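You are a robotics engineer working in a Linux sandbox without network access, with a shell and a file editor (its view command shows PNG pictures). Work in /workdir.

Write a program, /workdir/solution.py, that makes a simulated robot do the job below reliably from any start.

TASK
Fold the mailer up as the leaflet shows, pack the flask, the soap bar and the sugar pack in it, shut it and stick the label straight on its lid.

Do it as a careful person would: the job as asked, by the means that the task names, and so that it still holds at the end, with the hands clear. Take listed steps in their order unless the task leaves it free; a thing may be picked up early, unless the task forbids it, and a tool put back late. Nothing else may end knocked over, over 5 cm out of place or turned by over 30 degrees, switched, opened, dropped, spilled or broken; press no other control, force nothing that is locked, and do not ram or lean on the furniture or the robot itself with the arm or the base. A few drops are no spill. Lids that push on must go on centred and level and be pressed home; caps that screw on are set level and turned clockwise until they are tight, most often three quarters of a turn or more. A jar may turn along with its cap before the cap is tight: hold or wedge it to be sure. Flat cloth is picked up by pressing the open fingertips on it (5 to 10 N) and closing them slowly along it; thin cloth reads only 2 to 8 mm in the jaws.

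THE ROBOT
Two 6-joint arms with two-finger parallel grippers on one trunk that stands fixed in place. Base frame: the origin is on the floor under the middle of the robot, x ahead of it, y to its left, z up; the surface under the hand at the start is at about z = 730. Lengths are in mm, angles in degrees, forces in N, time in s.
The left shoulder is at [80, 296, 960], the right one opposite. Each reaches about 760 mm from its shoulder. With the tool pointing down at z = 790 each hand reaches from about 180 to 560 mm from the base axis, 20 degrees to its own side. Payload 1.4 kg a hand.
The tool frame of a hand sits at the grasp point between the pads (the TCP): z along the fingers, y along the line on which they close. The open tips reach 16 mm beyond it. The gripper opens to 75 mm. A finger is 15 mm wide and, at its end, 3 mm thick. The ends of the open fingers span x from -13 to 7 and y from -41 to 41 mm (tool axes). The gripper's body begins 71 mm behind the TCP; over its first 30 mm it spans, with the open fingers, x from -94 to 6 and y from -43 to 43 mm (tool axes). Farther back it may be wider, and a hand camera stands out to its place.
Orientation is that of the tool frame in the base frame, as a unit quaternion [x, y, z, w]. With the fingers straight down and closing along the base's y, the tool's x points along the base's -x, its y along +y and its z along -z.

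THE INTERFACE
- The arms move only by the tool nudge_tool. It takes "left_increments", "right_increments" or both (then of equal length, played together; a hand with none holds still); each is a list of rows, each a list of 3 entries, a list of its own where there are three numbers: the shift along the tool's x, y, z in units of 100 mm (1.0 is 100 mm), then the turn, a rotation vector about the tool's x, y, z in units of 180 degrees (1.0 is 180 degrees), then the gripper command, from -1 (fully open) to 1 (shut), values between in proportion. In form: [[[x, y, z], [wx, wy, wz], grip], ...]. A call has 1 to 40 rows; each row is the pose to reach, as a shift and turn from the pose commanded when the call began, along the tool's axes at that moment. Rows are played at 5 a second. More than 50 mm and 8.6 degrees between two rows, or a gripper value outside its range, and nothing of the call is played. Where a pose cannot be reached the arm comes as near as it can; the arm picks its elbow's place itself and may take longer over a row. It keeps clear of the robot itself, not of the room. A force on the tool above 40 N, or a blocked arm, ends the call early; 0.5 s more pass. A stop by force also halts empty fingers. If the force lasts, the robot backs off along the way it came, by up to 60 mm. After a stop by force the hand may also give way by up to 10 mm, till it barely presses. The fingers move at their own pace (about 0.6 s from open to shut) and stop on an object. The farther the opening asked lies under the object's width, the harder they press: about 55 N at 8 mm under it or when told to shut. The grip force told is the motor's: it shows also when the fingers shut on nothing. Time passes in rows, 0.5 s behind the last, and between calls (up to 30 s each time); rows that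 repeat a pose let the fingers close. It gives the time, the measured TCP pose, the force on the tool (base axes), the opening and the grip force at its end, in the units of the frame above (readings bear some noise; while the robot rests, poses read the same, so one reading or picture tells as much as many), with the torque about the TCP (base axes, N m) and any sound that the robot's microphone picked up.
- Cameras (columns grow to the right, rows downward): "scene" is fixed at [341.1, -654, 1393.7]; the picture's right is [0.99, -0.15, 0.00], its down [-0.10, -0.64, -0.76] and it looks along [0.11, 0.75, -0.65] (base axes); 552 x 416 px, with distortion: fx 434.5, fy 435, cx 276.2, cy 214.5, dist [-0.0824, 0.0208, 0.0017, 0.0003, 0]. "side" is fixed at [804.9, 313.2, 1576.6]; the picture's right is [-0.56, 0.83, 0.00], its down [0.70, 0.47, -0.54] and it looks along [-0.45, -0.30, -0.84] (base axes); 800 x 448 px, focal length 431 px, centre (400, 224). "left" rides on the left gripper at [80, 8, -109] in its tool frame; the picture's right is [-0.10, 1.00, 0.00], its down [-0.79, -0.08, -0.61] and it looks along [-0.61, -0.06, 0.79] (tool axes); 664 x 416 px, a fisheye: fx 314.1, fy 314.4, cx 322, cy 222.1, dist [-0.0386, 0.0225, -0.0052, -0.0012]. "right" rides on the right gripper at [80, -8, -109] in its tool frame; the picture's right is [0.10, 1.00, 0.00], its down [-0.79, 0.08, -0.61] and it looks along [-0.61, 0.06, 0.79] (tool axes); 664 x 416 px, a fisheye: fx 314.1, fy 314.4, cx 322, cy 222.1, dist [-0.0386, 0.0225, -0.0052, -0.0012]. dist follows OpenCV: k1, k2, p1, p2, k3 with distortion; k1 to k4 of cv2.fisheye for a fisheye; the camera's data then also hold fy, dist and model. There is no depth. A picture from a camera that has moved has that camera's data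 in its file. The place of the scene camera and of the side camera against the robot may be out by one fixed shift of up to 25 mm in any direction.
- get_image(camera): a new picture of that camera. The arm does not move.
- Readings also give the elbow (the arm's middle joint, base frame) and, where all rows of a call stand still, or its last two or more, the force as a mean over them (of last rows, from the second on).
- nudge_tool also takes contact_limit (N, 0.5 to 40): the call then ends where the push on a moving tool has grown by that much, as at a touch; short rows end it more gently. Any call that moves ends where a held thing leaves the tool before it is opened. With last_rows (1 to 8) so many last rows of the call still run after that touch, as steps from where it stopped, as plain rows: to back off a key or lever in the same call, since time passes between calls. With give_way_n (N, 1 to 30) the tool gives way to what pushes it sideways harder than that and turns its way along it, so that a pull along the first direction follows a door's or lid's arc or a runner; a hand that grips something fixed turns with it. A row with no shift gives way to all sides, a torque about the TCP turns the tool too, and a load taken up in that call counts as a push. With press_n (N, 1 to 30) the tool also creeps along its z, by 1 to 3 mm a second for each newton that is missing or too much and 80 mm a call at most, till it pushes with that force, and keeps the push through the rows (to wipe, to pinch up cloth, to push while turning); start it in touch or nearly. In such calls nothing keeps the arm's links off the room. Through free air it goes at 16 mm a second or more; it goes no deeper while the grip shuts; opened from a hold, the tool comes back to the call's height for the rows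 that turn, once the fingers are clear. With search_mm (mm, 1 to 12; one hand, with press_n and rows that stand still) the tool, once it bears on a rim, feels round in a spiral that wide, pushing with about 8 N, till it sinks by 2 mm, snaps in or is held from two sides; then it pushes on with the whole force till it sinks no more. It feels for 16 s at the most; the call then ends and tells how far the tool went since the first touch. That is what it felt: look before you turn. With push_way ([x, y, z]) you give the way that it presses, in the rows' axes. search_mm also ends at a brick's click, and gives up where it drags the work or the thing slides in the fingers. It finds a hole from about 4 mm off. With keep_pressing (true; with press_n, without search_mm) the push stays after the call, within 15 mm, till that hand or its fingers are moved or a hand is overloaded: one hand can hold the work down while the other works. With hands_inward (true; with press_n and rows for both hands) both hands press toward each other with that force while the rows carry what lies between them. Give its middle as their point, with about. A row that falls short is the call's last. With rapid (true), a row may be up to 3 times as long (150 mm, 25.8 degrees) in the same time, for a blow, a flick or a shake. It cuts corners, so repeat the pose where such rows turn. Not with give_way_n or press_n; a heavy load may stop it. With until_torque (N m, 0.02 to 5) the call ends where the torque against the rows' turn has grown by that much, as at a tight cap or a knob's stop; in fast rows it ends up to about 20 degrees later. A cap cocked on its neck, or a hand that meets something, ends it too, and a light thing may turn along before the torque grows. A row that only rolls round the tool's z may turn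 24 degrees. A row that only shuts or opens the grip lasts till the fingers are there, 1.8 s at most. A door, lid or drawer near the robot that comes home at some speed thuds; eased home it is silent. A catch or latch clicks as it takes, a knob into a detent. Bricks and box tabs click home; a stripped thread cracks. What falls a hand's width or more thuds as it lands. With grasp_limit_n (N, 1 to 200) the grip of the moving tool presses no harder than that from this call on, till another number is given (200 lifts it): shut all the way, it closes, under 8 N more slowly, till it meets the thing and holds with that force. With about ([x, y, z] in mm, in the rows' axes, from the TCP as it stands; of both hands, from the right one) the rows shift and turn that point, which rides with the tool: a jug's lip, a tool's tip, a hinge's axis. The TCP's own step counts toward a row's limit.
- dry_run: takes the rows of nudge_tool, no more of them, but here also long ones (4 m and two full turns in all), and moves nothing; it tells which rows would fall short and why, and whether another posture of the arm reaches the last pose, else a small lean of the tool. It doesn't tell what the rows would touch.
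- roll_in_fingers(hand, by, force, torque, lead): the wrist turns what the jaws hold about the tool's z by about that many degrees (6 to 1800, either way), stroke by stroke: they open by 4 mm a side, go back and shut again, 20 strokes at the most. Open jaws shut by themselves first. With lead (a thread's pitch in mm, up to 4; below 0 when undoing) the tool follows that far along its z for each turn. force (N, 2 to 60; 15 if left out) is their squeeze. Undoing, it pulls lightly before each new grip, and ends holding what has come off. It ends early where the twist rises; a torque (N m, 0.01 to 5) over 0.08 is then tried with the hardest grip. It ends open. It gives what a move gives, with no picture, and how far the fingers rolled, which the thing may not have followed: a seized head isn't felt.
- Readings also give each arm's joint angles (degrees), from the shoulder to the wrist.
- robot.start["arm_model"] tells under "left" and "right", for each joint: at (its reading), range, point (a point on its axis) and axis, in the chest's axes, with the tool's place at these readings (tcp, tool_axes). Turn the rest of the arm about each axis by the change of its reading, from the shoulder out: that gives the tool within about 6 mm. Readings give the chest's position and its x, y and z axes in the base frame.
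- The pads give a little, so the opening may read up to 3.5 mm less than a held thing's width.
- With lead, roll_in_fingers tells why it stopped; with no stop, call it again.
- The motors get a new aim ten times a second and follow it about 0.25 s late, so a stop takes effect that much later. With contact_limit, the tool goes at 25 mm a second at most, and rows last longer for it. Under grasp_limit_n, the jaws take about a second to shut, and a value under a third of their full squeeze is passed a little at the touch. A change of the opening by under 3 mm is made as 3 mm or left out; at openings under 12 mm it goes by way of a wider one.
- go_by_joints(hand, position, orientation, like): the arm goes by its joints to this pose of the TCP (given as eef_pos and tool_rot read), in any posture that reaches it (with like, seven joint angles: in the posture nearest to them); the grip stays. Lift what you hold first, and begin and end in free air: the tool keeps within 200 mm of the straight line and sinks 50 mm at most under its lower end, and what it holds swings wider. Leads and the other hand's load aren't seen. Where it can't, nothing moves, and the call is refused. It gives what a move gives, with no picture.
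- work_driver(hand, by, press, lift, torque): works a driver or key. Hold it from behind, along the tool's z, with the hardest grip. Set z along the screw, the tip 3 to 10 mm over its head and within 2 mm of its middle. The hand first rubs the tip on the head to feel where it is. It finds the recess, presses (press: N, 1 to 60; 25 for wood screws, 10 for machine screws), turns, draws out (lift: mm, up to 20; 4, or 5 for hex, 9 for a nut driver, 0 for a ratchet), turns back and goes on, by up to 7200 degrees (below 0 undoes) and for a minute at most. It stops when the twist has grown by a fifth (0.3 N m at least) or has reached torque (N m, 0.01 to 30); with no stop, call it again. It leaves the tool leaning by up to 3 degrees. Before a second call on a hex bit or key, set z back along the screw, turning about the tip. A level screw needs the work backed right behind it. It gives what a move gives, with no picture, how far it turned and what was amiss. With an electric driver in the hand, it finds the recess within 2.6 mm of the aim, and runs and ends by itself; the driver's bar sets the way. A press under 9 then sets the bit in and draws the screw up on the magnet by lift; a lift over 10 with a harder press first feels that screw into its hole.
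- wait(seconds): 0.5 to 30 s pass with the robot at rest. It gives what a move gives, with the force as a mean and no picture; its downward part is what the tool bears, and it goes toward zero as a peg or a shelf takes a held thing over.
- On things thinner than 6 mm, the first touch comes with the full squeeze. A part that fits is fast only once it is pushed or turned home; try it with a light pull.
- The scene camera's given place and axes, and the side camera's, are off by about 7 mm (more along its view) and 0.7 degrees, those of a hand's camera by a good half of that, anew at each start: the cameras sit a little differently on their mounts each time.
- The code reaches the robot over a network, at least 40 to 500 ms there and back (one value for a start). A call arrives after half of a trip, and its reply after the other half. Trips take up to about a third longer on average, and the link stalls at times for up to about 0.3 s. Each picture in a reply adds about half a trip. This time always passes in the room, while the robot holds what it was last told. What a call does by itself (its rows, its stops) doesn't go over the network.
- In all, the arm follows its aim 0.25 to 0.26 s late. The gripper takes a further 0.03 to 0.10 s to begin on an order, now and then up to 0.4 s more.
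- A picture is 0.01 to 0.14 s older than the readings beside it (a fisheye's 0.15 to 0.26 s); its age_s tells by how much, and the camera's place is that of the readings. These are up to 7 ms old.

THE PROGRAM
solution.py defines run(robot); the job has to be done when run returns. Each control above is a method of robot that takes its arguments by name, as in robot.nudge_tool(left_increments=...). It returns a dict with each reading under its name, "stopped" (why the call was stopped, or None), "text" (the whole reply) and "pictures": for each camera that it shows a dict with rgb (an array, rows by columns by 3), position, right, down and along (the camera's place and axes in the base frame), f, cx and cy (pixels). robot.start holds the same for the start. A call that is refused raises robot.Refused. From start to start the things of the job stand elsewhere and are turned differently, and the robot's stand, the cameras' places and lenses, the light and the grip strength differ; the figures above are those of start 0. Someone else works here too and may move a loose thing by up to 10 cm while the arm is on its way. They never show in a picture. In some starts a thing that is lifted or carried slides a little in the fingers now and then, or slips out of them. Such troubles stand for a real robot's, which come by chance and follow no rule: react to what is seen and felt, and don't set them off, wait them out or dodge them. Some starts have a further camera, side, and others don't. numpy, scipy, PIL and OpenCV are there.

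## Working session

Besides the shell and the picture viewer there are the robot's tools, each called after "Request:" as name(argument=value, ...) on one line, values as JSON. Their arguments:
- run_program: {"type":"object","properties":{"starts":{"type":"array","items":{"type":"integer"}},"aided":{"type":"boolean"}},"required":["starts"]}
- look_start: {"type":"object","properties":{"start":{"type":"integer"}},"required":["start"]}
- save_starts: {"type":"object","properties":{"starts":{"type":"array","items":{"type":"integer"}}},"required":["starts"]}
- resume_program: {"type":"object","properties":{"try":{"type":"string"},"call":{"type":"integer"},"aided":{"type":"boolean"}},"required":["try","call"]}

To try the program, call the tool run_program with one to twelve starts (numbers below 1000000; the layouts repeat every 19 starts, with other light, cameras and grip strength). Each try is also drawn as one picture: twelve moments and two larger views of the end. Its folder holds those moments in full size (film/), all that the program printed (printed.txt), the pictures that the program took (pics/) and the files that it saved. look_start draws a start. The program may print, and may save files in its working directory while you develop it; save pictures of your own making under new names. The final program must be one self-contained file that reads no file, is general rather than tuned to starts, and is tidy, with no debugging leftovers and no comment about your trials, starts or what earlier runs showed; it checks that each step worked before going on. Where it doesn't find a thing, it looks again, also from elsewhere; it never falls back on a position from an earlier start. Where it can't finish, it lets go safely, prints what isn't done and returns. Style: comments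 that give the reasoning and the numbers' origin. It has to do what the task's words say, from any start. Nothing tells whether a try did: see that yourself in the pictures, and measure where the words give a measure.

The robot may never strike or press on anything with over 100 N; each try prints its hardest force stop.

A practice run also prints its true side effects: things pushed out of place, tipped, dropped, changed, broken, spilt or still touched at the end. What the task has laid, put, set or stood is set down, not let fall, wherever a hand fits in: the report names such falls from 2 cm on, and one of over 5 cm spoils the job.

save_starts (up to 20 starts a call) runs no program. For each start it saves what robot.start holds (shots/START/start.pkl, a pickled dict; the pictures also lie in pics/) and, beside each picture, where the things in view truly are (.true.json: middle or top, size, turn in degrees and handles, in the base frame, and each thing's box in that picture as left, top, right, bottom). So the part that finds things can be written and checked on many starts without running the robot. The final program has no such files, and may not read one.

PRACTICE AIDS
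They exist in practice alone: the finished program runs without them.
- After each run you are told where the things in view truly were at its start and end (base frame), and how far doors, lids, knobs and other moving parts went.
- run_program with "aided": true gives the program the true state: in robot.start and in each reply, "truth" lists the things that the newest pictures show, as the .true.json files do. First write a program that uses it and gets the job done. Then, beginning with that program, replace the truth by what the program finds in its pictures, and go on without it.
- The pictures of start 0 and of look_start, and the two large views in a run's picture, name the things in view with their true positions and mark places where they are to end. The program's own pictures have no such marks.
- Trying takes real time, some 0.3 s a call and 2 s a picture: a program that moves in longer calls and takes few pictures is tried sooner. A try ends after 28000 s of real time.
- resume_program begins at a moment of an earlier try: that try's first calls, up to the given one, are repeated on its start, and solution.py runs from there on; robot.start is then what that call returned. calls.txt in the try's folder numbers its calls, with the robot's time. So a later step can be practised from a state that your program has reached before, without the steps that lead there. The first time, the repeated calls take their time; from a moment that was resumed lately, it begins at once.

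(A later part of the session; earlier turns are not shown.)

```bash
cd /workdir && cat runs/084*/log.txt | cut -c1-230 | grep -v ODD; cat > /tmp/b.py <<'EOF'
import sys,re; sys.path.insert(0,'/workdir/tools')
from lib import *
R={n:pickle.load(open(f'/workdir/runs/084_start{n}/rays.pkl','rb')) for n in (4,13)}; b=up(bot_from('84:4','end'))
def k(t):
    m=re.search(r'row (\d+)',t); return int(m[1]) if m else 99
D=np.array([[k(r[4]) for r in R[n]] for n in R]); print(np.unique(D[0]-D[1],return_counts=True))
for (bad,h,q,o,t),k4,k13 in zip(R[13],*D):
    if bad: print(h[0],q,o,45-3*(k4-2),45-3*(k13-2))
EOF
python3 /tmp/b.py
```

```text
[7] start [226.7, 149.6, 829.2] []
[8] in [180.2, 150.7, 826.6] ["left hand out of reach, approached as far as the arm can: row 2 (row 2: the arm would meet the robot's body; short by 32.0 mm and 0.0 degrees)"]
[9] out [256.9, 150.3, 826.9] []
[9] MARK end
[7] start [226.6, 149.3, 829.1] []
[8] in [181.9, 148.5, 827.2] ["left hand out of reach, approached as far as the arm can: row 2 (row 2: the arm would meet the robot's body; short by 32.0 mm and 0.0 degrees)"]
[9] out [255.3, 150.0, 825.9] []
[9] MARK end
(array([-1,  0, 32]), array([  9, 176,   1]))
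r [36.0, 28.1, 133.3, 11.3, 102.5, 35.0] 7 0 -3
l [48.9, 37.8, 115.8, 22.4, 108.7, 43.0] 7 -3 -3
l [40.3, -6.8, 151.0, 12.2, 62.9, -34.8] 0 3 3
l [35.3, -1.8, 146.9, 23.0, 57.8, -52.3] 0 0 0
r [36.3, 29.4, 129.4, 19.0, 100.6, 47.4] 0 -3 -3
l [-9.6, -14.5, 160.9, 20.5, 121.9, 74.3] 70 0 -3
l [-10.3, -18.1, 159.7, 25.7, 121.0, 73.1] 75 0 0
r [36.8, 29.2, 138.6, 1.1, 109.6, 43.4] 0 0 0
r [42.1, 10.8, 138.7, 10.6, 115.0, 49.0] 41 0 0
r [44.0, 32.6, 124.2, 17.6, 107.2, 47.6] 7 -3 -3
r [57.5, 4.3, 136.7, 16.3, 80.2, -32.3] 40 0 0
l [42.3, 34.1, 122.0, 22.2, 99.0, 35.2] 7 -3 -3
r [31.6, 27.2, 139.0, 3.5, 104.1, 36.9] 0 -3 -3
r [31.6, 21.1, 136.6, 0.6, 106.0, 37.8] 0 -39 -39
l [44.2, 35.9, 122.4, 17.7, 104.1, 38.8] 7 -3 -3
```

```bash
cd /workdir; cat > /tmp/b.py <<'EOF'
import sys,re; sys.path.insert(0,'/workdir/tools')
from lib import *
import matplotlib; matplotlib.use('Agg'); import matplotlib.pyplot as plt
EOF
python3 /tmp/b.py 2>&1 | tail -1; cat > /tmp/b.py <<'EOF'
import sys,re; sys.path.insert(0,'/workdir/tools')
from lib import *
R=pickle.load(open(f'/workdir/runs/084_start13/rays.pkl','rb')); b=up(bot_from('84:4','end')); rows=[]; never=[]
for bad,h,q,o,t in R:
    m=re.search(r'row (\d+)',t); a=b.arms[h]; k=int(m[1]) if m else 41
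    T=pose([45-3*(k-2)+4,0,0])@a.read_pose(np.array(q)); qq=a.inverse(T); B=balls(a,qq,o); pl=np.maximum(B[:,0]-168,B[:,2]-900)-B[:,3]; j=pl.argmin()
    (rows if m and 'body' in t and k>2 else never).append((round(pl.min()),h[0],o,B[j].round().astype(int).tolist(),apply(inv(T),B[j,:3]).round().astype(int).tolist(),qq.round().astype(int).tolist()))
rows.sort(); print(len(rows),np.percentile([r[0] for r in rows],[0,10,25,50,75,90,100]))
for r in rows[:40:5]+rows[40:-22:12]+rows[-22:]: print(*r)
EOF
python3 /tmp/b.py
```

```text
ModuleNotFoundError: No module named 'matplotlib'
117 [-51.  -14.4  -9.   -7.   -5.    6.4  20. ]
-51 l 75 [117, -49, 732, 0] [7, -65, -55] [70, 52, 105, 13, 84, -10]
-19 l 40 [165, -3, 774, 16] [89, 8, -121] [64, 64, 79, 52, 133, 50]
-15 l 35 [169, 104, 785, 16] [89, 8, -121] [56, 46, 114, 25, 133, 37]
-11 l 75 [157, 326, 889, 0] [6, 43, -2] [10, -36, 149, 64, 122, 96]
-10 l 30 [174, 71, 854, 16] [89, 8, -121] [54, 9, 140, -7, 124, 41]
-9 l 75 [159, -99, 880, 0] [-90, -65, -55] [62, 25, 125, -2, 76, -28]
-9 r 48 [175, -93, 836, 16] [89, -9, -121] [30, 28, 159, -62, 74, 62]
-9 r 75 [175, -30, 821, 16] [89, -9, -121] [56, 42, 105, 32, 122, 47]
-8 l 75 [176, 209, 822, 16] [89, 8, -121] [39, 20, 146, -6, 119, 13]
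-7 l 0 [177, 196, 849, 16] [89, 8, -121] [27, 21, 140, 9, 97, 23]
-7 r 75 [177, -289, 815, 16] [89, -9, -121] [-21, 27, 157, -33, 30, 14]
-6 r 7 [178, -182, 831, 16] [89, -9, -121] [36, 30, 134, 10, 101, 19]
-5 l 75 [179, 260, 806, 16] [89, 8, -121] [20, 23, 151, -15, 93, 4]
-4 l 70 [164, 350, 847, 0] [7, 62, -55] [-10, -14, 161, 20, 122, 74]
-4 l 75 [180, -52, 803, 16] [89, 8, -121] [63, 50, 91, 17, 108, 36]
-4 r 40 [164, -15, 892, 0] [-90, 47, -55] [49, 16, 134, 15, 59, -61]
-3 l 40 [165, 121, 887, 0] [-12, -47, -55] [46, -13, 154, 8, 69, -45]
-3 r 35 [165, -65, 893, 0] [6, 41, -73] [59, -1, 144, 3, 88, -16]
0 r 40 [168, -21, 900, 0] [-51, 47, -55] [57, 5, 136, 16, 80, -33]
2 r 0 [193, 52, 932, 30] [-44, 0, -117] [73, 29, 110, 30, 122, -27]
2 r 35 [170, -86, 896, 0] [-32, 44, -55] [48, -7, 149, 9, 71, -41]
5 l 0 [173, 81, 893, 0] [6, -43, -85] [55, 4, 141, 6, 79, -25]
6 l 40 [174, 30, 895, 0] [-90, -47, -55] [48, 2, 152, -5, 71, -42]
7 l 0 [175, 152, 901, 0] [6, -43, -85] [39, -5, 150, 13, 62, -36]
7 r 40 [175, -39, 864, 0] [6, 43, -85] [60, 13, 140, -8, 89, -15]
9 r 0 [177, -81, 895, 0] [6, 43, -85] [50, 8, 139, 9, 70, -18]
11 r 0 [221, -95, 944, 42] [-44, 0, -166] [52, 13, 146, -9, 74, -38]
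12 l 0 [222, 88, 935, 42] [-44, 0, -166] [53, 17, 144, -7, 79, -26]
12 r 40 [180, 99, 859, 0] [-90, 47, -55] [63, 30, 115, 20, 83, -27]
13 r 0 [223, -182, 941, 42] [-44, 0, -166] [36, 4, 158, -6, 70, -39]
14 l 0 [182, 163, 876, 0] [6, -40, -60] [35, -1, 146, 23, 58, -53]
14 r 0 [182, -144, 878, 0] [6, 40, -60] [39, 2, 143, 23, 59, -48]
17 r 0 [185, -199, 855, 0] [6, 43, -85] [25, 8, 153, 9, 58, -47]
20 l 0 [188, 169, 824, 0] [6, -40, -60] [33, 13, 148, 11, 58, -55]
20 r 0 [188, -147, 827, 0] [6, 40, -60] [37, 15, 145, 11, 60, -48]
```

```bash
cd /workdir && cat > /tmp/b.py <<'EOF'
import sys,re; sys.path.insert(0,'/workdir/tools')
from lib import *
R=pickle.load(open(f'/workdir/runs/084_start13/rays.pkl','rb')); b=up(bot_from('84:4','end')); D=[]
for bad,h,q,o,t in R:
    m=re.search(r'row (\d+)',t); a=b.arms[h]; k=int(m[1]) if m else 41
    if k<=2: continue
    T=pose([45-3*(k-2)+4,0,0])@a.read_pose(np.array(q)); qq=a.inverse(T); B=balls(a,qq,o); pl=(np.maximum(B[:,0]-168,B[:,2]-900)-B[:,3]).min()
    F=[T,a.read_pose(np.r_[qq[:5],0]),a.read_pose(np.r_[qq[:4],90,0])]
    D.append((bool(m and 'body' in t),pl,F,o,h))
lim=np.array([d[0] for d in D]); pl=np.array([d[1] for d in D]); odd=lim&(pl>-1)
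for d in [D[i] for i in np.flatnonzero(odd)]: print(d[4][0],d[3],round(d[1]),d[2][0][:3,3].round(),(-d[2][0][0,:3]).round(2),(-d[2][0][2,:3]).round(2))
G=np.mgrid[-160:130:6,-110:111:6,-290:30:6].reshape(3,-1).T
for f in range(3):
  for z0 in (870,900,940,1000):
    V=np.array([(lambda P:np.maximum(P[:,0]-161,P[:,2]-z0))(apply(d[2][f],G*[1,1 if d[4]=='left' else -1,1])).astype(np.float32) for d in D])
    ok=(V<-4).sum(0)<=1; sc=(V[odd]<5).sum(0)*ok; j=sc.argmax(); print(f,z0,sc[j],odd.sum(),G[j])
EOF
python3 /tmp/b.py
```

```text
l 0 7 [217. 104. 830.] [ 0.17 -0.99  0.02] [0.57 0.11 0.82]
l 0 14 [212. 123. 823.] [ 0.03 -0.99  0.17] [0.54 0.16 0.83]
r 40 0 [221. -44. 833.] [-0.04  1.   -0.06] [0.41 0.07 0.91]
r 40 7 [239.  -3. 804.] [ 0.17  0.95 -0.27] [0.56 0.13 0.82]
r 0 9 [219. -44. 817.] [0.31 0.95 0.01] [ 0.48 -0.17  0.86]
l 0 5 [226.  40. 825.] [ 0.1  -0.99 -0.12] [ 0.51 -0.05  0.86]
l 0 12 [233.  50. 768.] [ 0.12 -0.99 -0.1 ] [ 0.47 -0.03  0.88]
r 0 11 [238. -42. 782.] [-0.09  0.99 -0.08] [0.53 0.12 0.84]
r 35 2 [221. -80. 838.] [-0.1   0.99 -0.06] [0.55 0.1  0.83]
l 0 20 [216. 131. 769.] [ 0.06 -0.98  0.19] [0.51 0.19 0.84]
l 40 6 [235.  71. 805.] [-0.11 -0.99 -0.09] [ 0.57 -0.13  0.81]
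r 0 14 [ 211. -106.  823.] [0.05 0.98 0.18] [ 0.51 -0.18  0.84]
r 0 20 [ 216. -112.  770.] [0.09 0.98 0.19] [ 0.47 -0.21  0.86]
r 0 13 [ 234. -136.  776.] [ 0.16  0.98 -0.11] [0.51 0.01 0.86]
r 40 12 [231.  30. 782.] [-0.02  1.   -0.02] [0.3  0.03 0.95]
r 0 2 [263.   9. 838.] [-0.11  0.82 -0.56] [-0.07  0.56  0.83]
r 0 17 [ 221. -156.  777.] [0.28 0.96 0.09] [ 0.51 -0.23  0.83]
0 870 4 17 [-148  -68   -2]
0 900 4 17 [-82 -62 -74]
0 940 3 17 [-58 -50  -2]
0 1000 1 17 [-160   22 -200]
1 870 7 17 [  8 -32 -26]
1 900 8 17 [ 50  -2 -98]
1 940 3 17 [-10 -38  -8]
1 1000 2 17 [-22 -44 -68]
2 870 3 17 [  68    4 -122]
2 900 3 17 [  80   34 -122]
2 940 2 17 [  68   34 -170]
2 1000 1 17 [-160  -92 -176]
```

```bash
cd /workdir && export OMP_NUM_THREADS=1; cat > /tmp/e.py <<'EOF'
import sys; sys.path.insert(0,'/workdir/tools')
from ed import *
sub('shape',"PLATFORM = 168, 900","PLATFORM = 164, 900")
put('bot',"        table = np.array([np.interp(at,","    def follow(self",'''        table = np.array([np.interp([0, *at], np.arange(len(table)), column) for column in table.T]).T
        poses = [arm.read_pose(row[:6]) for row in table[:41]]
        steps = [untwist(inv(poses[0]) @ T) for T in poses]
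        rows = [[(step[:3] / 100).tolist(), (step[3:] / 180).tolist(), 1 - row[6] / 37.5] for step, row in zip(steps, table)][1:]
        self.read(self.robot.nudge_tool(**{hand + '_increments': rows}, **options))
        stopped = self.reply['stopped'] or ''
        short = re.search(r'out of reach.*?row (\\d+).*?short by ([\\d.]+) mm', self.reply['text'])
        number = re.search(r'row (\\d+)', stopped) or short
        done = int(number[1]) if number else len(rows)
        arm.told, arm.opening = table[done, :6], float(table[done, 6])
        if stopped:
            idle = self.arms[other(hand)]
            kept = [*idle.told, idle.opening]
            for one in (arm, idle):
                one.told, one.adrift = one.q, True      # the robot now holds the poses that it has got to
            # Card that slides along the pads also counts as a thing that has left the tool.
            if len(arm.load) or 'left the tool' not in stopped:
                arm.goal, arm.push, idle.push = arm.q, np.zeros(6), np.zeros(6)
                raise Stopped(f'the {hand} hand was {stopped.split(";")[0]}')
            if idle.push.any():
                self.send(idle.hand, [kept])
            done -= 1
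        elif short:
            # The robot has kept its command off its own body. That may cut a corner or weaken a push; more is a failure.
            share = min(float(short[2]) / (gap(*poses[done - 1:done + 1])[0] + 0.1), 1)
            arm.told, arm.adrift = arm.told + share * (table[done - 1, :6] - arm.told), True
            if float(short[2]) > (70 if arm.push.any() else 35):
                arm.goal, arm.push = arm.q, np.zeros(6)
                raise Stopped(f'the {hand} hand would meet the robot itself')
        if done + 1 < len(table):
            self.send(hand, table[done + 1:], **options)

''')
EOF
python3 /tmp/e.py; sed -i 's/-168,/-164,/g' tools/*.py; python3 tools/lg.py 82:2 456 510 | cut -c1-170; ALL=1 python3 tools/calls.py 82:2 481 504
```

```text
[456] DONE 8 crease_end 3s
[456] site 360 56 -105
[456] front wall left 72 34 1.0
[459] look l 273   fw=77
[463] right front ear 90 30 10 1.0
[469] look r 251  rfe~99  M364,56,732 -105 fw=82 rfe=98
[469] right side 0 1
[480] either [270, 220]
[480] look r 270  ro~37 rt~0 ri~38  M363,55,732 -105 riw=39 row=38 rwt=-2
[480] right side 10 0.5
[492] either [268, 268]
[492] look r 268  ro~30 rt~52 ri~19 WRONG rt53/8 ro27/51 M360,52,732 -106 riw=21 row=51 rwt=8
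[492] RESCUE rt
[492] RESCUE ro
[494] look r 257   
[504] either [273, 274]
[504] look r 273  ro~30 rt~52 ri~19 WRONG rt52/8 ro31/54 M359,50,732 -106 riw=17 row=54
[504] RESCUE rt
[504] RESCUE ro
[504] Trouble with creasing the right end: the right top panel stands at 8 degrees, not 30 or more
481 r 190,-11,105 w56 M363,55,-105 ro=38 ri=39 rbe=102 lfe=99 rfe=98 fr=82 lo=32 lt=51 li=25 lbe=99
483 r 176,-11,75 w56
484 r 162,-3,55 w56
485 r 148,-0,35 w56
486 r 146,1,40 w3 rt=17 ro=42 ri=1
487 r 117,-2,52 w3 rt=20 ro=80
488 r 96,-0,62 w3 rt=18 ro=96 rfe=149
489 r 121,3,57 w3 M360,52,-106 rt=15 ro=73 rfe=98
490 r 137,4,46 w44 rt=8 ro=51 ri=19
491 r 140,-9,124 w44
493 r 165,-10,122 w56
495 r 161,-9,89 w56
496 r 147,-3,68 w56
497 r 137,5,48 w56
498 r 133,5,50 w3 rt=13 ro=59 ri=-0
499 r 111,1,52 w3 rt=11 ro=88
500 r 96,2,63 w3 M360,49,-106 t1 rt=17 ro=97 rfe=155
501 r 120,5,57 w3 rt=13 ro=75 rfe=98
502 r 140,3,46 w44 rt=8 ro=54 ri=17
503 r 142,-10,124 w44
```

```bash
cd /workdir && export OMP_NUM_THREADS=1; grep -n "outer\|top\|inner" src/model.py | head -20; cat > tools/fast.py <<'EOF'
"""logs without decoding pictures; per-call records"""
import sys,re; sys.path.insert(0,'/workdir/tools')
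import lib
from lib import *
from multiprocessing import Pool
@functools.lru_cache(2)
def rawlog(run): return sum([pickle.load(open(f,'rb')) for f in sorted(glob.glob(folder(run)+'/log?.pkl'))],[])
lib.log=rawlog
def runs(n): return sorted([f"{n}:{d.split('start')[-1]}" for d in glob.glob(f'/workdir/runs/{int(n):03d}_start*')],key=lambda r:int(r.split(':')[1]))
def lines(run,pat): return [(int(re.match(r'\[(\d+)',l)[1]),l.strip()) for l in open(folder(run)+'/log.txt') if re.match(r'\[\d',l) and re.search(pat,l)]
class Run:
    def __init__(s,run): s.name=run; s.S=states(run); s.TT=truths(run); s.b=up(bot_from(run,'end')); s.n0=min(s.S)
    def ref(s,n):
        set_state(s.b,s.S[n][1]); s.G=s.b.tracker.M@inv(tpose(s.TT[n-s.n0]['mailer']))
    def hand(s,n): return 'left' if 'left_increments' in s.S[n][4] else 'right' if 'right_increments' in s.S[n][4] else None
    def pose(s,n,h):
        ang,ex,r,nm,kw=s.S[n]; a=s.b.arms[h]; set_state(s.b,ex); return inv(s.G@tpose(s.TT[n-s.n0]['mailer']))@a.true_pose(np.array(r[h+'_joint angles'])[a.USED],0)
    def tip(s,n,h,p=TIP): return apply(s.pose(n,h),p)
    def ang(s,n,*k): return [round(s.S[n][0].get(x,0)) for x in k]
    def width(s,n,h): return s.S[n][2][h+'_grip_width']
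def each(f,n):
    with Pool(2) as p:
        for r in p.imap(f,runs(n) if not isinstance(n,list) else n):
            if r: print(r,flush=True)
EOF
cat > /tmp/a.py <<'EOF'
import sys; sys.path.insert(0,'/workdir/tools')
from fast import *
def one(run):
    R=Run(run); out=[]
    for n,l in lines(run,r'[lr]t~52')[:3]:
        side='left' if 'lt~' in l else 'right'; s=SIDES[side]; k0=[k for k,_ in lines(run,side+' side ') if k<n][-1]; R.ref(k0+3); c=[k for k in range(k0,n) if R.hand(k)==side and R.width(k,side)<10]
        t=R.tip(c[0],side); o=f'{run} {side[0]} {lines(run,side+" side ")[1][1][-7:]} depth {66-np.hypot(s*t[0]-101.5,t[2]):.0f} f{R.S[c[0]][2][side+"_grip_force"]:.0f} '
        out.append(o+' '.join('%d/%d/%d'%tuple(R.ang(k,side+' outer',side+' top',side+' inner'))+'*'*bool(R.S[k][2]['stopped']) for k in c+[n]))
    return '\n'.join(out)
each(one,82)
EOF
python3 /tmp/a.py
```

```text
44:                ('outer', 'floor', 103.3, along([(103.3, 60.5), (166.3, 60.5)])),
45:                ('top', side + ' outer', 166.3, along([(166.3, 56.5), (173.1, 56.4)])),
46:                ('inner', side + ' top', 173.1, along([(173.1, 56.4), (235, 53.4)]))):
82:0 l -20 0.9 depth -18 f55 0/1/73 82/-2/24 40/-3/19 42/13/1 2/96/10 72/42/3 39/50/3 31/48/21
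82:0 r  -5 0.9 depth -20 f54 0/2/72 81/-2/24 42/-3/18 48/8/0 83/16/0 97/16/0 76/10/0 52/5/22
82:0 r  -5 0.9 depth -20 f54 0/2/72 81/-2/24 42/-3/18 48/8/0 83/16/0 97/16/0 76/10/0 58/11/-1 2/97/9 73/41/2 37/52/2 30/51/21multiprocessing.pool.RemoteTraceback: 
"""
Traceback (most recent call last):
  File "/tmp/a.py", line 7, in one
    t=R.tip(c[0],side); o=f'{run} {side[0]} {lines(run,side+" side ")[1][1][-7:]} depth {66-np.hypot(s*t[0]-101.5,t[2]):.0f} f{R.S[c[0]][2][side+"_grip_force"]:.0f} '
                                             ~~~~~~~~~~~~~~~~~~~~~~~~^^^
IndexError: list index out of range
"""

The above exception was the direct cause of the following exception:

Traceback (most recent call last):
  File "/tmp/a.py", line 10, in <module>
    each(one,82)
    ~~~~^^^^^^^^
  File "/workdir/tools/fast.py", line 23, in each
    for r in p.imap(f,runs(n) if not isinstance(n,list) else n):
             ~~~~~~^^^^^^^^^^^^^^^^^^^^^^^^^^^^^^^^^^^^^^^^^^^^
IndexError: list index out of range
```

```bash
cd /workdir && export OMP_NUM_THREADS=1; cat > /tmp/a.py <<'EOF'
import sys; sys.path.insert(0,'/workdir/tools')
from fast import *
def one(run):
    R=Run(run); out=[]
    for n,l in lines(run,r'[lr]t~52')[:3]:
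        side='left' if 'lt~' in l else 'right'; s=SIDES[side]; k0=max(k for k in range(n-30,n-4) if R.S[k][3]=='get_image'); R.ref(k0+1); c=[k for k in range(k0,n) if R.hand(k)==side and R.width(k,side)<10]
        T=R.pose(c[0],side); dp=[63-np.hypot(s*t[0]-103.3,t[2]-1.5) for t in apply(T,np.array([[-6,0,16],[6,0,16]]))]; C=stiffness(R.b,side,R.S[c[1]][1][side]['q']); Mx=R.b.tracker.M[:3,:3]; C=Mx.T@C@Mx
        o=f'{run} {side[0]} depth {dp[0]:.0f},{dp[1]:.0f} f{R.S[c[0]][2][side+"_grip_force"]:.0f} '
        out.append(o+' '.join('%d/%d/%d'%tuple(R.ang(k,side+' outer',side+' top',side+' inner'))+'*'*bool(R.S[k][2]['stopped']) for k in [c[0]-1]+c+[n])+f' F{(Mx.T@R.S[c[1]][2][side+"_force"]*[s,1,1]).round()}')
    return '\n'.join(out)
each(one,82)
EOF
python3 /tmp/a.py
```

```text
82:0 l depth 4,6 f55 36/-2/40 42/13/1 2/96/10 72/42/3 39/50/3 31/48/21 F[ 5. -4.  8.]
82:0 r depth 6,8 f54 36/-2/41 48/8/0 83/16/0 97/16/0 76/10/0 52/5/22 F[-1. -6. 33.]
82:0 r depth 3,5 f55 52/5/22 58/11/-1 2/97/9 73/41/2 37/52/2 30/51/21 F[ 5. -2.  8.]
82:2 l depth 4,6 f21 35/-2/43 40/16/6 0/96/14 73/42/3 37/52/3 32/51/25 F[ 2. -7.  8.]
82:2 r depth 3,5 f54 38/-2/39 42/17/1 80/20/0 96/18/0 73/15/-1 51/8/21 F[ 4. -2. 30.]
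82:2 r depth 4,7 f54 51/8/21 59/13/0 88/11/0 97/17/-1 75/13/-1 54/8/17 F[ 2. -3. 31.]
82:5 l depth 5,7 f37 35/-2/41 41/15/1 3/97/9 73/41/3 36/53/3 31/52/21 F[ 6. -0.  9.]
82:5 r depth 3,5 f26 36/-2/38 36/18/4 0/102/6 71/44/2 39/50/2 29/50/17 F[ 2. -4.  8.]
82:13 l depth 2,5 f26 37/-2/41 42/15/3 0/107/1 74/41/2 38/51/2 32/56/12 F[ 4. -2.  6.]
82:13 r depth 4,6 f58 36/-2/38 42/14/1 0/106/2 74/42/1 38/52/1 32/56/9 F[ 6. -1.  7.]
82:20 l depth 3,5 f23 36/-2/40 39/15/5 3/95/10 75/39/3 38/51/3 34/49/20 F[ 4. -4.  8.]
82:20 r depth 4,6 f57 36/-2/42 42/18/0 3/96/11 74/40/2 39/51/2 34/47/23 F[ 5. -2.  8.]
82:25 l depth 3,6 f51 38/-2/36 44/13/0 4/94/10 74/39/3 38/50/3 33/49/19 F[ 6. -3.  7.]
82:25 r depth 4,6 f51 36/-2/42 43/16/1 1/97/12 75/40/2 37/52/2 34/52/24 F[ 5. -2.  8.]
82:26 l depth 3,5 f56 37/-2/39 40/17/-1 2/100/6 74/40/3 39/50/3 33/50/19 F[ 6. -4.  8.]
82:26 r depth 3,5 f56 36/-2/42 35/25/0 0/109/-1 73/42/2 37/53/2 31/54/20 F[ 5. -2.  7.]
82:29 l depth 4,6 f55 36/-2/41 44/14/0 0/96/13 74/40/3 38/50/3 31/48/24 F[ 2. -3.  8.]
82:29 r depth 1,5 f56 35/-2/40 37/22/0 1/99/8 71/43/3 36/53/3 30/53/20 F[ 7. -6.  8.]
82:33 l depth 3,5 f32 36/-2/40 36/18/3 0/103/4 73/41/3 36/54/2 32/54/13 F[ 4. -5.  7.]
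82:33 r depth 4,6 f52 35/-2/44 44/13/1 0/104/4 71/44/2 37/52/2 31/55/13 F[ 5. -1.  7.]
82:35 l depth 4,6 f57 36/-2/40 42/15/0 4/97/9 74/40/3 38/51/3 33/48/21 F[ 5. -3.  7.]
82:35 r depth 6,6 f26 36/-2/38 42/11/4 3/94/13 76/38/3 40/48/3 34/46/20 F[ 4. -2.  8.]
82:36 l depth 3,5 f58 37/-2/39 43/11/1 0/104/4 71/44/2 33/57/2 29/57/8 F[ 2. -5.  8.]
82:36 r depth 4,6 f58 37/-2/37 40/18/0 1/104/3 74/41/1 39/51/1 32/52/6 F[ 6. -2.  7.]
```

```bash
cd /workdir && cat src/track.py
```

```text
# ---------------------------------------------------------------- following the mailer in pictures

def profiles(image, uv, normals, offsets):
    """Image values along a line through each pixel."""
    grid = (uv[:, None] + normals[:, None] * offsets[None, :, None]).astype(np.float32)
    return cv2.remap(image, grid[..., 0], grid[..., 1], cv2.INTER_LINEAR, borderMode=cv2.BORDER_REPLICATE)


CARD_COLOUR = np.array([190, 161, 117], np.float32)      # lit card, after white balance


def white_balance(picture, pts):
    """The gains that give the card its known colour; it is expected at most of these points."""
    uv, ok = picture.project(pts)
    colours = cv2.blur(picture.rgb, (3, 3))[uv[ok, 1].astype(int), uv[ok, 0].astype(int)] + 1.0
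    warmth = np.log(colours[:, 0] / colours[:, 2])
    # Whatever the cast, card is this warm; table and hands are 0.4 colder than the card.
    colours = colours[(warmth > 0.2) & (warmth < 0.75) & (colours[:, 1] > 50)]
    if len(colours) < 20:
        return np.ones(3, np.float32)
    return np.float32(CARD_COLOUR / np.median(colours[colours[:, 1] >= np.median(colours[:, 1])], 0))


def is_card(colour):
    red, green, blue = np.moveaxis(colour + 3.0, -1, 0)
    return (red > 1.28 * blue) & (red < 2.5 * blue) & (green > 1.08 * blue) & (red > 1.05 * green) & (red < 1.5 * green)


def silhouette(picture, rims):
    """The pixels that these closed lines of points enclose."""
    mask = np.zeros(picture.rgb.shape[:2], np.uint8)
    uv = np.int32(picture.project(np.vstack(rims))[0] * 8)
    for line in np.split(uv, np.cumsum([len(rim) for rim in rims])[:-1]):
        cv2.fillPoly(mask, [line], 1, shift=3)
    return mask


class Tracker:
    """A Kalman filter over the arms' errors, the fixed cameras' errors and the mailer's state."""

    def __init__(self, arms):
        self.arms = arms
        spreads = {'left': ARM_SPREAD, 'right': ARM_SPREAD,
                   'scene': [14, 14, 16, 0.7, 0.7, 0.7], 'mailer': [100, 100, 0.01, 0.01, 0.01, 20] + [0.01] * len(CREASES)}
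        ends = np.cumsum([len(s) for s in spreads.values()])
        self.block = {name: np.arange(end - len(s), end) for (name, s), end in zip(spreads.items(), ends)}
        self.x = np.zeros(ends[-1])
        self.P = np.diag(np.concatenate(list(spreads.values())) ** 2)

    @staticmethod
    def unpack(y):
        M = pose([y[0], y[1], TABLE + y[2]], rot('z', y[5]) @ from_rotvec(np.radians([y[3], y[4], 0])))
        return M, dict(zip(CREASES, y[6:]))

    @property
    def M(self):
        return self.unpack(self.x[self.block['mailer']])[0]

    @property
    def angles(self):
        return self.unpack(self.x[self.block['mailer']])[1]

    def expect(self, index, value, spread):
        """Forget what was known of one number of the state."""
        self.P[index, :] = self.P[:, index] = 0
        self.P[index, index] = spread ** 2
        self.x[index] = value

    def put(self, M):
        """The mailer has been moved to this pose."""
        self.x[self.block['mailer'][[0, 1, 5]]] = *M[:2, 3], yaw(M)

    def loosen(self, moved, changed, spread=3):
        """The mailer may have moved by about so many mm, and these creases are now expected at these angles, give or take the spread."""
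        mailer = self.block['mailer']
        self.P[mailer[[0, 1, 5]], mailer[[0, 1, 5]]] += np.array([moved, moved, moved / 2]) ** 2
        for crease, angle in changed.items():
            self.expect(mailer[6 + CREASES.index(crease)], angle, spread)

    def camera(self, picture):
        """The camera's expected pose, and how it changes with the state."""
        name, block = picture.name, self.block[picture.name]
        H = np.zeros((6, len(self.x)))
        if name in HANDS:
            def place(errors):
                return self.arms[name].camera(picture.q, picture.way, errors)
        else:
            def place(errors):
                return picture.given @ twist(errors)
        C = place(self.x[block])
        for i, step in zip(block, np.eye(len(block)) * 0.01):
            H[:, i] = untwist(inv(C) @ place(self.x[block] + step)) / 0.01
        return C, H

    def edge_points(self, y, C, chosen, height):
        """Border points in the camera's frame; y holds the camera's correction and the mailer's state."""
        poses = np.array(list(panel_poses(*self.unpack(y[6:])).values()))
        T = (inv(C @ twist(y[:6])) @ poses)[EDGE_PANEL[chosen]]
        return np.einsum('nij,nj->ni', T[:, :3], np.c_[EDGE_AT[chosen], height, np.ones(len(chosen))])

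    def outline(self, y, C, picture):
        """The border points that should stand against something other than card."""
        poses = panel_poses(*self.unpack(y[6:]))
        T = np.array(list(poses.values()))[EDGE_PANEL]
        camera = C @ twist(y[:6])
        eye = camera[:3, 3]
        above = np.einsum('ni,ni->n', eye - T[:, :3, 3], T[:, :3, 2]) > CARD / 2
        height = np.where(above, CARD, 0)
        pts = np.einsum('nij,nj->ni', T[:, :3], np.c_[EDGE_AT, height, np.ones(len(T))])
        out = np.einsum('nij,nj->ni', T[:, :3, :2], EDGE_OUT)
        uv, ok = picture.project(pts, camera)
        along = unit(picture.project(pts + np.cross(out, T[:, :3, 2]), camera)[0] - uv)
        normal = np.c_[along[:, 1], -along[:, 0]]
        normal *= np.sign(np.einsum('ni,ni->n', picture.project(pts + out, camera)[0] - uv, normal))[:, None]
        reach = np.linalg.norm(pts - eye, axis=1)
        ok &= first_hit(poses, eye, pts - out * 0.5)[0] > reach - 6
        ok &= first_hit(poses, eye, eye + picture.rays(uv + 2.5 * normal) @ camera[:3, :3].T)[1] < 0
        ok &= ~profiles(picture.covered, uv, normal, np.array([-2.0, 2.0])).any(1)
        chosen = np.flatnonzero(ok)
        return chosen, height[chosen], uv[chosen], normal[chosen]

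    @staticmethod
    def find_edges(picture, uv, normal, reach):
        """Offsets (px) along the normals to the nearest strong step from card to something else."""
        limit = np.ceil(reach.max()) + 3
        s = np.arange(-limit, limit + 0.1, 0.5)
        colour = profiles(picture.colour, uv, normal, s)
        red, blue = colour[..., 0], colour[..., 2]
        warmth = (red - blue) / (red + blue + 10)
        drop = -2 * gaussian_filter1d(red - 1.1 * blue, 1.5, axis=1, order=1)
        good = (np.roll(warmth, 5, 1) > 0.16) & (np.roll(warmth, -4, 1) < 0.14) & (np.abs(s) <= reach[:, None])
        good &= profiles(picture.covered, uv, normal, s) == 0
        score = np.where(good, drop, 0) * np.exp(-0.5 * (s / reach[:, None]) ** 2)
        k = np.clip(score.argmax(1), 1, len(s) - 2)
        i = np.arange(len(k))
        a, b, c = drop[i, k - 1], drop[i, k], drop[i, k + 1]
        return s[k] + 0.5 * np.clip(0.5 * (a - c) / np.minimum(a - 2 * b + c, -1e-6), -1, 1), score[i, k] > 3

    def search(self, pictures, creases):
        """Turn these creases, and shift and turn the mailer unless it is held, till its silhouette best covers
        the card in the pictures. Tells whether that has changed anything."""
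        held = any(arm.squeeze > 10 and 1 < arm.width < 20 for arm in self.arms.values())
        free = [6 + CREASES.index(name) for name in creases] + ([] if held else [0, 1, 5])
        mailer = self.block['mailer']
        y0, y = self.x[mailer], self.x[mailer]
        doubt = np.diag(np.linalg.inv(self.P))[mailer] ** -0.5
        doubt[[0, 1, 5]] = np.hypot(doubt[[0, 1, 5]], (2, 2, 1))
        # A pixel counts by its width in mm, which makes an error of one pixel cost the same in every camera.
        votes = [np.float32(np.where(is_card(cv2.blur(p.colour, (3, 3))), 1.0, p.covered - 1.0)
                            * np.linalg.norm(p.T[:3, 3] - self.M[:3, 3]) / p.f[0]) for p in pictures]

        def score(y):
            poses = panel_poses(*self.unpack(y))
            rims = [apply(poses[name], RIMS[name]) for name in PANELS]
            agreement = sum(np.vdot(vote, silhouette(p, rims)) for p, vote in zip(pictures, votes))
            return agreement - 60 * np.log1p(((y - y0) / doubt) ** 2).sum()

        for _ in range(8):
            before = y
            for k in sorted(free):
                steps = np.array([2, 4, 7, 11, 16, 24, 36, 54, 80]) / (2 if k == 5 else 1)
                trials = [y + step * np.eye(len(y))[k] for step in (*steps, *-steps)]
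                y = max([y] + [trial for trial in trials if k < 6 or -8 < trial[k] < 150], key=score)
            if y is before:
                break
        self.x[mailer] = y
        self.P[mailer, mailer] += (y - y0) ** 2
        return np.abs(y - y0).max() > 2

    def update(self, pictures, creases=(), otherwise=None):
        """Take these pictures in, starting from what was expected or, if more edges then fit, from the other angles given
        or else from the result of a search. Returns how many edge points fit."""
        # Panels that stand get nudged by the hands, so they never become quite certain.
        for k in self.block['mailer'][6:]:
            if self.x[k] > 10 and self.P[k, k] < 6:
                self.P[k, k] += 1
        trials = [(copy.copy(self), [copy.copy(picture) for picture in pictures]) for _ in range(2)]
        for trial, _ in trials:
            trial.x, trial.P = self.x.copy(), self.P.copy()
        if otherwise:
            trials[1][0].loosen(0, otherwise, 4)
        elif not trials[1][0].search(pictures, creases):
            del trials[1]
        counts = [sum(map(trial.observe, copies)) for trial, copies in trials]
        best = int(counts[-1] > counts[0] + 8)
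        self.counts = counts
        self.adopt(trials[best][0].x, trials[best][0].P)
        return counts[best]

    def adopt(self, x, P):
        self.x, self.P = x, (P + P.T) / 2
        for hand in HANDS:
            self.arms[hand].errors = x[self.block[hand]]

    def observe(self, picture):
        """Fit the model's edges to a picture and take the result into the state. Returns the points that fit."""
        name = picture.name
        C, H = self.camera(picture)
        mailer = self.block['mailer']
        H = np.vstack([H, np.eye(len(self.x))[mailer]])
        y0 = np.r_[np.zeros(6), self.x[mailer]]
        prior = H @ self.P @ H.T
        if name in HANDS:
            prior[:6, :6] += np.diag([0.4] * 3 + [0.1] * 3) ** 2      # what the arm model leaves over
        firmness = np.linalg.inv(prior)
        y, spread = np.r_[untwist(inv(C) @ picture.T), y0[6:]], prior
        for shrink in (1, 0.6, 0.35, 0.2, 0.1, 0.05, 0.02, 0, 0):
            chosen, height, uv, normal = self.outline(y, C, picture)
            if len(chosen) < 10:
                return 0
            J = np.array([np.einsum('ni,ni->n', picture.pixels(self.edge_points(y + d, C, chosen, height))[0] - uv, normal)
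                          for d in np.eye(len(y)) * 0.01]).T / 0.01
            doubt = np.sqrt(np.einsum('ni,ij,nj->n', J, prior, J))
            # An edge is found to within a pixel, and the model has it right to within half a millimetre.
            blur = np.maximum(1, 0.5 * picture.f[0] / np.linalg.norm(self.edge_points(y, C, chosen, height), axis=1))
            reach = 2 * np.maximum(shrink * np.minimum(doubt, 22), blur)
            offset, found = self.find_edges(picture, uv, normal, reach)
            step = np.zeros(len(y))
            for _ in range(6):
                weight = found / (1 + ((offset - J @ step) / (reach / 4)) ** 2) / (reach / 2) ** 2
                spread = np.linalg.inv(J.T @ (J * weight[:, None]) + firmness)
                step = spread @ (J.T @ (weight * offset) - firmness @ (y - y0))
            y = y + step
        fitting = int(np.sum(found & (np.abs(offset - J @ step) < blur)))
        picture.T = C @ twist(y[:6])
        picture.fit = (fitting, len(chosen), (y - y0) @ firmness @ (y - y0), y[:6])
        if fitting < 0.3 * len(chosen):
            return 0
        gain = self.P @ H.T @ firmness
        self.adopt(self.x + gain @ (y - y0), self.P - gain @ (prior - spread) @ gain.T)
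        return fitting
```

```bash
cd /workdir && for r in 0 5 13 20 25 26 29 33 35 36; do grep -B1 RESCUE runs/082_start$r/log.txt | grep -v "^--" | grep look | sed -E 's/ M\[.*//; s/off\[[^]]*\]//' | sed "s/^/$r /" | head -4; done | cut -c1-140
```

```text
0 [398] look r 255  ro~30 rt~52 ri~19 WRONG ro28/52 rt52/5 fr75/81
0 [709] look l 0  lw~94 li~0 WRONG rt72/80 fr86/91 li0/11 lw94/12
0 [712] look slr 211  lw~94 li~0 WRONG rt72/80 lw92/12
5 [597] look r 184  ba~85 ro~20 WRONG li99/60 lt80/42 fr88/77 lo90/52 rfe96/87
5 [646] look r 0  WRONG lt42/31 fr89/75 lo52/-0 lfe90/72 rfe96/87
5 [651] look r 0  WRONG ro15/21 lt42/31 fr89/74 rfe96/87
5 [671] look r 184  ro~90 rt~80 ri~99 rfe~90 WRONG li55/74 ro90/15 lt36/20 rbe89/103 rt80/55 ri99/31
13 [497] look l 160  WRONG ro29/13 rt50/56 rfe96/89
13 [623] look ls 337  fr~86 ba~89 li~0 tu~-0 WRONG rbe82/90 lt51/80 ri101/91 lfe84/90
13 [637] look ls 364  fr~86 ba~90 li~-2 tu~2 WRONG li89/99 lt61/80 lfe81/90
13 [651] look ls 353  fr~85 ba~90 li~-1 tu~1 WRONG rbe84/90 rt102/88 li82/99 lt63/80 lfe78/90
20 [392] look s 167  ba~51 rbe~86 WRONG ri20/39 ro30/19
20 [444] look l 101  lo~90 lt~80 li~99 lfe~90 WRONG lt80/65 fr71/92 rbe85/93 ro24/15 rfe94/89
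20 [447] look r 0  ba~85 ro~20 WRONG li99/60 lt80/41 lo90/51 fr88/74 rbe85/93 ro20/14 rfe94/80
20 [470] look l 0  WRONG lt41/48 fr88/75 ba15/39 ro22/14
25 [103] look ls 459  fr~-0 ba~-0 li~-0 tu~-0 WRONG lbe88/102
25 [404] look s 162  ba~51 rbe~86 WRONG ro28/19 ri20/41
25 [583] look ls 226  fr~87 ba~90 li~-2 tu~1 WRONG lt100/81 lfe84/90 rt93/80
25 [588] look rs 339  WRONG lfe83/90 rt95/80
26 [424] look l 150  WRONG ro27/12 fr71/76 rfe98/88
26 [469] look ls 462  fr~88 ba~87 li~0 tu~-0 WRONG rfe101/87 li99/107 lt83/72 lfe77/90 lbe77/90
26 [486] look ls 400  WRONG li101/107 lt87/72 lfe77/90 lbe77/90
26 [545] look ls 470  fr~84 ba~85 li~-0 tu~0 WRONG rt66/80 li100/108 lfe76/90 lbe77/90
29 [438] look l 94  lo~90 lt~80 li~99 lfe~90 WRONG rfe98/89 fr71/91 ro27/18 lfe99/90 lo47/52
29 [759] look l 0  lw~94 li~0 WRONG lfe84/90 lt74/80 lw94/11 li0/13
29 [762] look slr 252  lw~94 li~0 WRONG fr86/91 lfe82/90 lt73/80 lw97/11 li18/13
29 [799] look l 0  lw~94 li~0 WRONG fr86/91 rt90/80 lfe78/90 lbe84/90 lw94/14 li0/17
33 [93] look r 196  lbe~84 WRONG lbe84/48
33 [472] look l 109  lo~90 lt~80 li~99 lfe~90 WRONG fr70/86 ro29/20 rfe98/90 rt49/55
33 [564] look rs 300  WRONG rfe83/90 lt87/80 rt65/80 lbe80/90 rbe84/90 ri94/99 lfe78/90
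33 [695] look l 0  lw~94 li~0 WRONG li110/100 lbe83/90 rbe79/90 ri87/99 lfe81/90 lw94/12 li0/12
35 [510] look ls 399  fr~74 ba~84 li~-0 tu~-0 WRONG li70/62 fr72/78 lfe101/86
35 [548] look s 0  ba~88 lbe~90 WRONG ba88/51 fr75/84 lt47/53 lbe90/102 lo49/12
35 [675] look ls 351  fr~88 ba~90 li~-0 tu~1 WRONG li103/61 fr68/78 lbe60/85 rt40/46 rfe96/85
36 [391] look r 272  ro~30 rt~52 ri~19 WRONG fr76/83 rt3/52 li15/8 ri58/6 lt48/57
36 [462] look l 131  lo~90 lt~80 li~99 lfe~90 WRONG ro31/20 fr72/91 rfe96/90 lo52/89 lfe99/90
36 [714] look l 0  lw~94 li~0 WRONG fr86/91 ba89/95 rt81/89 ri99/90 lw94/13 li0/13 rw90/98
36 [717] look slr 236  lw~94 li~0 WRONG fr86/91 ba89/95 rt81/89 ri99/90 lw94/13 li4/13 rw90/98
```

```bash
cd /workdir && export OMP_NUM_THREADS=1; cat > tools/rolls.py <<'EOF'
"""each roll: angles outer/top/inner, front/back, ears at key moments"""
import sys; sys.path.insert(0,'/workdir/tools')
from fast import *
def one(run):
    R=Run(run); out=[]; ends=[(n,'left' if 'lo~90' in l else 'right') for n,l in lines(run,r'look [lr] .*[lr]o~90')]
    for n,side in ends[:int(os.environ.get('N',4))]:
        k0=max(k for k in range(n-70,n-6) if k in R.S and R.S[k][3]=='get_image'); o=f'{run[3:]} {side[0]} {k0}:'; last=None
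        for k in range(k0,n):
            a=R.ang(k,side+' outer',side+' top',side+' inner','front','back'); h=R.hand(k); cl='click' in R.S[k][2]['text']
            if k==k0: o+=' %d/%d/%d f%d b%d'%tuple(a)+' e%d,%d |'%tuple(R.ang(k,side+' front ear',side+' back ear'))
            elif k>=k0+8 and (last is None or np.abs(np.subtract(a,last)).max()>1 or cl or k==k0+10):
                o+=f" +{k-k0}{'' if h==side else 'H'}:"+(f'w{R.width(k,side):.0f} ' if h==side and k<k0+13 else '')+(f'o{a[0]} ' if abs(a[0]-90)>2 else '')+f't{a[1]} i{a[2]} f{a[3]} b{a[4]}'+' CLICK'*cl+';'; last=a
        out.append(o)
    return '\n'.join(out)
each(one,sys.argv[1] if ':' not in sys.argv[1] else sys.argv[1:])
EOF
N=3 python3 tools/rolls.py 82
```

```text
0 l 445: 29/48/21 f78 b89 e98,88 | +8:w39 t56 i80 f78 b89; +9:w22 t51 i107 f78 b89; +10H:t51 i108 f78 b89; +12:w8 t57 i123 f78 b89; +13:t58 i121 f78 b89; +14:t60 i120 f78 b89; +15:t63 i117 f78 b89; +16:t68 i112 f78 b89; +17:t72 i108 f78 b89; +19:t75 i105 f78 b89;
0 r 510: 19/51/21 f83 b83 e90,91 | +8:w41 t72 i62 f83 b83; +9:w20 t80 i84 f83 b83; +10:w8 t70 i110 f83 b83; +14:t75 i105 f83 b83;
5 l 556: 28/52/24 f77 b87 e99,93 | +8:w40 t54 i78 f77 b87; +9:w23 t46 i109 f77 b87; +10H:t46 i110 f77 b87; +12:w8 t55 i124 f77 b87; +13:t56 i122 f77 b87; +14:t60 i120 f77 b87; +16:t65 i115 f77 b87; +20:t70 i110 f77 b87; +28H:t68 i112 f77 b87; +36:t68 i106 f77 b87; +37:t68 i101 f77 b87;
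5 r 656: 21/50/19 f75 b44 e87,88 | +8:w42 o8 t88 i69 f75 b44; +10:w2 o15 t55 i31 f75 b44;
5 r 674: 15/53/30 f75 b44 e89,103 |
13 l 497: 30/56/13 f77 b90 e98,95 | +8:w40 t51 i82 f77 b90; +9:w23 t47 i108 f77 b90; +10:w8 t54 i124 f77 b90; +11:w10 t54 i122 f77 b90; +12:w9 t57 i121 f77 b90; +13:t61 i119 f77 b90; +14:t64 i116 f77 b90; +15:t76 i104 f77 b90; +16:t78 i103 f77 b90; +32:t78 i101 f77 b90;
13 r 556: 15/56/9 f83 b83 e90,91 | +8:w40 t80 i52 f83 b83; +9:w20 t84 i80 f83 b83; +10:w14 t77 i94 f83 b83; +11:w8 t69 i111 f83 b83; +15:t80 i101 f83 b83; +16:t80 i100 f83 b83 CLICK;
20 l 416: 29/50/24 f79 b85 e99,90 | +8:w41 t59 i75 f79 b85; +9:w22 t51 i108 f79 b85; +10H:t52 i107 f79 b85; +11:w21 t54 i106 f79 b85; +12:w8 t58 i121 f79 b85; +16:t60 i120 f79 b85; +19:t66 i114 f79 b85; +26:t65 i102 f79 b85; +27:t65 i96 f92 b85;
20 r 498: 23/52/39 f77 b36 e80,93 | +8:w41 o94 t42 i69 f77 b36; +10:w41 o94 t42 i70 f77 b36; +11:w23 o94 t24 i92 f77 b36; +12:w0 o64 t34 i78 f77 b36; +14H:o63 t36 i77 f77 b36; +15:o67 t41 i71 f77 b36; +16:o53 t25 i53 f77 b36;
20 r 518: 53/25/53 f77 b36 e99,101 | +8:w41 o93 t26 i95 f78 b36; +9:w23 t41 i113 f78 b36; +10:w8 t54 i124 f78 b36; +11:w8 t56 i123 f78 b36; +13:t58 i121 f78 b36; +19H:t60 i120 f78 b36; +32:t54 i105 f78 b36; +33:o53 t26 i67 f78 b36;
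25 l 428: 31/49/20 f82 b86 e98,91 | +8:w40 t75 i60 f82 b86; +9:w21 t76 i86 f82 b86; +10:w8 t69 i111 f82 b86; +15:t76 i104 f82 b86;
25 r 487: 14/49/36 f83 b83 e90,90 | +8:w40 o87 t70 i68 f83 b83; +9:w19 t77 i88 f83 b83; +10:w9 t70 i110 f83 b83; +15:t79 i102 f83 b83;
26 l 424: 31/49/20 f76 b88 e99,92 | +8:w41 t50 i83 f76 b88; +9:w23 t46 i110 f76 b88; +10:w8 t55 i124 f76 b88; +12:w9 t57 i122 f76 b88; +13:t60 i119 f76 b88; +14:t64 i115 f76 b88; +15:t71 i109 f76 b88; +17:t73 i107 f76 b88;
26 r 495: 14/54/23 f83 b83 e87,89 | +8:w39 t72 i63 f83 b83; +9:w20 t76 i88 f83 b83; +10:w9 t70 i110 f83 b83; +17:t72 i107 f83 b83; +18:t74 i105 f83 b83;
29 l 404: 28/48/24 f76 b88 e99,88 | +8:w41 t47 i84 f76 b88; +9:w23 t43 i111 f76 b88; +10:w9 t53 i125 f76 b88; +11:w10 t52 i123 f76 b88; +12:w10 t54 i123 f76 b88; +13:t58 i121 f76 b88; +14:t61 i119 f76 b88; +15:t66 i114 f76 b88; +17:t69 i111 f76 b88; +32:t67 i98 f76 b88; +33:o52 t51 i63 f76 b88;
29 l 444: 52/51/63 f76 b83 e90,89 | +8:w41 o86 t60 i76 f76 b83; +9:w22 t70 i92 f76 b83; +10:w9 t69 i111 f76 b83; +32:t67 i96 f76 b83; +33:t52 i65 f76 b83;
29 l 481: 52/52/65 f76 b88 e89,90 | +8:w40 o86 t62 i77 f76 b88; +9:w19 t71 i95 f76 b88; +10:w9 t69 i111 f76 b88; +17:t74 i106 f76 b88;
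33 l 451: 30/54/14 f77 b86 e99,89 | +8:w39 t52 i80 f77 b86; +9:w23 t44 i110 f77 b86; +10H:t44 i110 f77 b86; +12:w8 t55 i124 f77 b86; +13:t55 i122 f77 b86; +14:t59 i120 f77 b86; +15:t61 i119 f77 b86; +16:t67 i113 f77 b86; +17:t78 i102 f77 b86; +18:t80 i100 f77 b86 CLICK;
33 r 501: 21/55/14 f88 b87 e92,92 | +8:w40 o87 t80 i56 f88 b87; +9:w20 t89 i75 f88 b87; +10:w16 t83 i84 f88 b87; +11:w9 t70 i109 f88 b87; +14:t72 i108 f88 b87; +16:t80 i100 f88 b87 CLICK;
35 l 455: 31/48/21 f78 b86 e99,91 | +8:w41 t59 i74 f78 b86; +9:w20 t53 i108 f78 b86; +10H:t53 i109 f78 b86; +12:w8 t58 i121 f78 b86; +13:t60 i120 f78 b86; +16:t62 i118 f78 b86; +17:t65 i115 f78 b86; +20:t68 i112 f78 b86; +31:t67 i94 f78 b86; +32:t48 i64 f78 b86;
35 l 455: 31/48/21 f78 b86 e99,91 | +8:w41 t59 i74 f78 b86; +9:w20 t53 i108 f78 b86; +10H:t53 i109 f78 b86; +12:w8 t58 i121 f78 b86; +13:t60 i120 f78 b86; +16:t62 i118 f78 b86; +17:t65 i115 f78 b86; +20:t68 i112 f78 b86; +31:t67 i94 f78 b86; +32:t48 i64 f78 b86; +38:t48 i64 f78 b90;
35 l 488: 89/48/64 f78 b86 e86,90 | +8H:t48 i64 f78 b90; +10:w30 t48 i64 f78 b90;
36 l 426: 28/57/8 f79 b86 e99,89 | +8:w40 t61 i74 f79 b86; +9:w22 t54 i106 f79 b86; +10H:t55 i105 f79 b86; +11:w21 t57 i104 f79 b86; +12:w8 t60 i119 f79 b86; +19:t67 i113 f79 b86; +34:t69 i95 f79 b86; +35:t52 i64 f79 b86;
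36 l 467: 52/52/64 f91 b85 e90,90 | +8:w41 o86 t63 i76 f91 b85; +9:w21 t72 i92 f91 b85; +10:w8 t71 i109 f91 b85; +15:t73 i107 f91 b85; +17:t75 i106 f91 b85; +32:t75 i104 f91 b85;
36 r 528: 20/52/7 f83 b83 e90,90 | +8:w41 t78 i54 f83 b83; +9:w20 t83 i80 f83 b83; +10:w8 t70 i110 f83 b83; +14:t78 i102 f83 b83; +15:t80 i100 f83 b83 CLICK;
```

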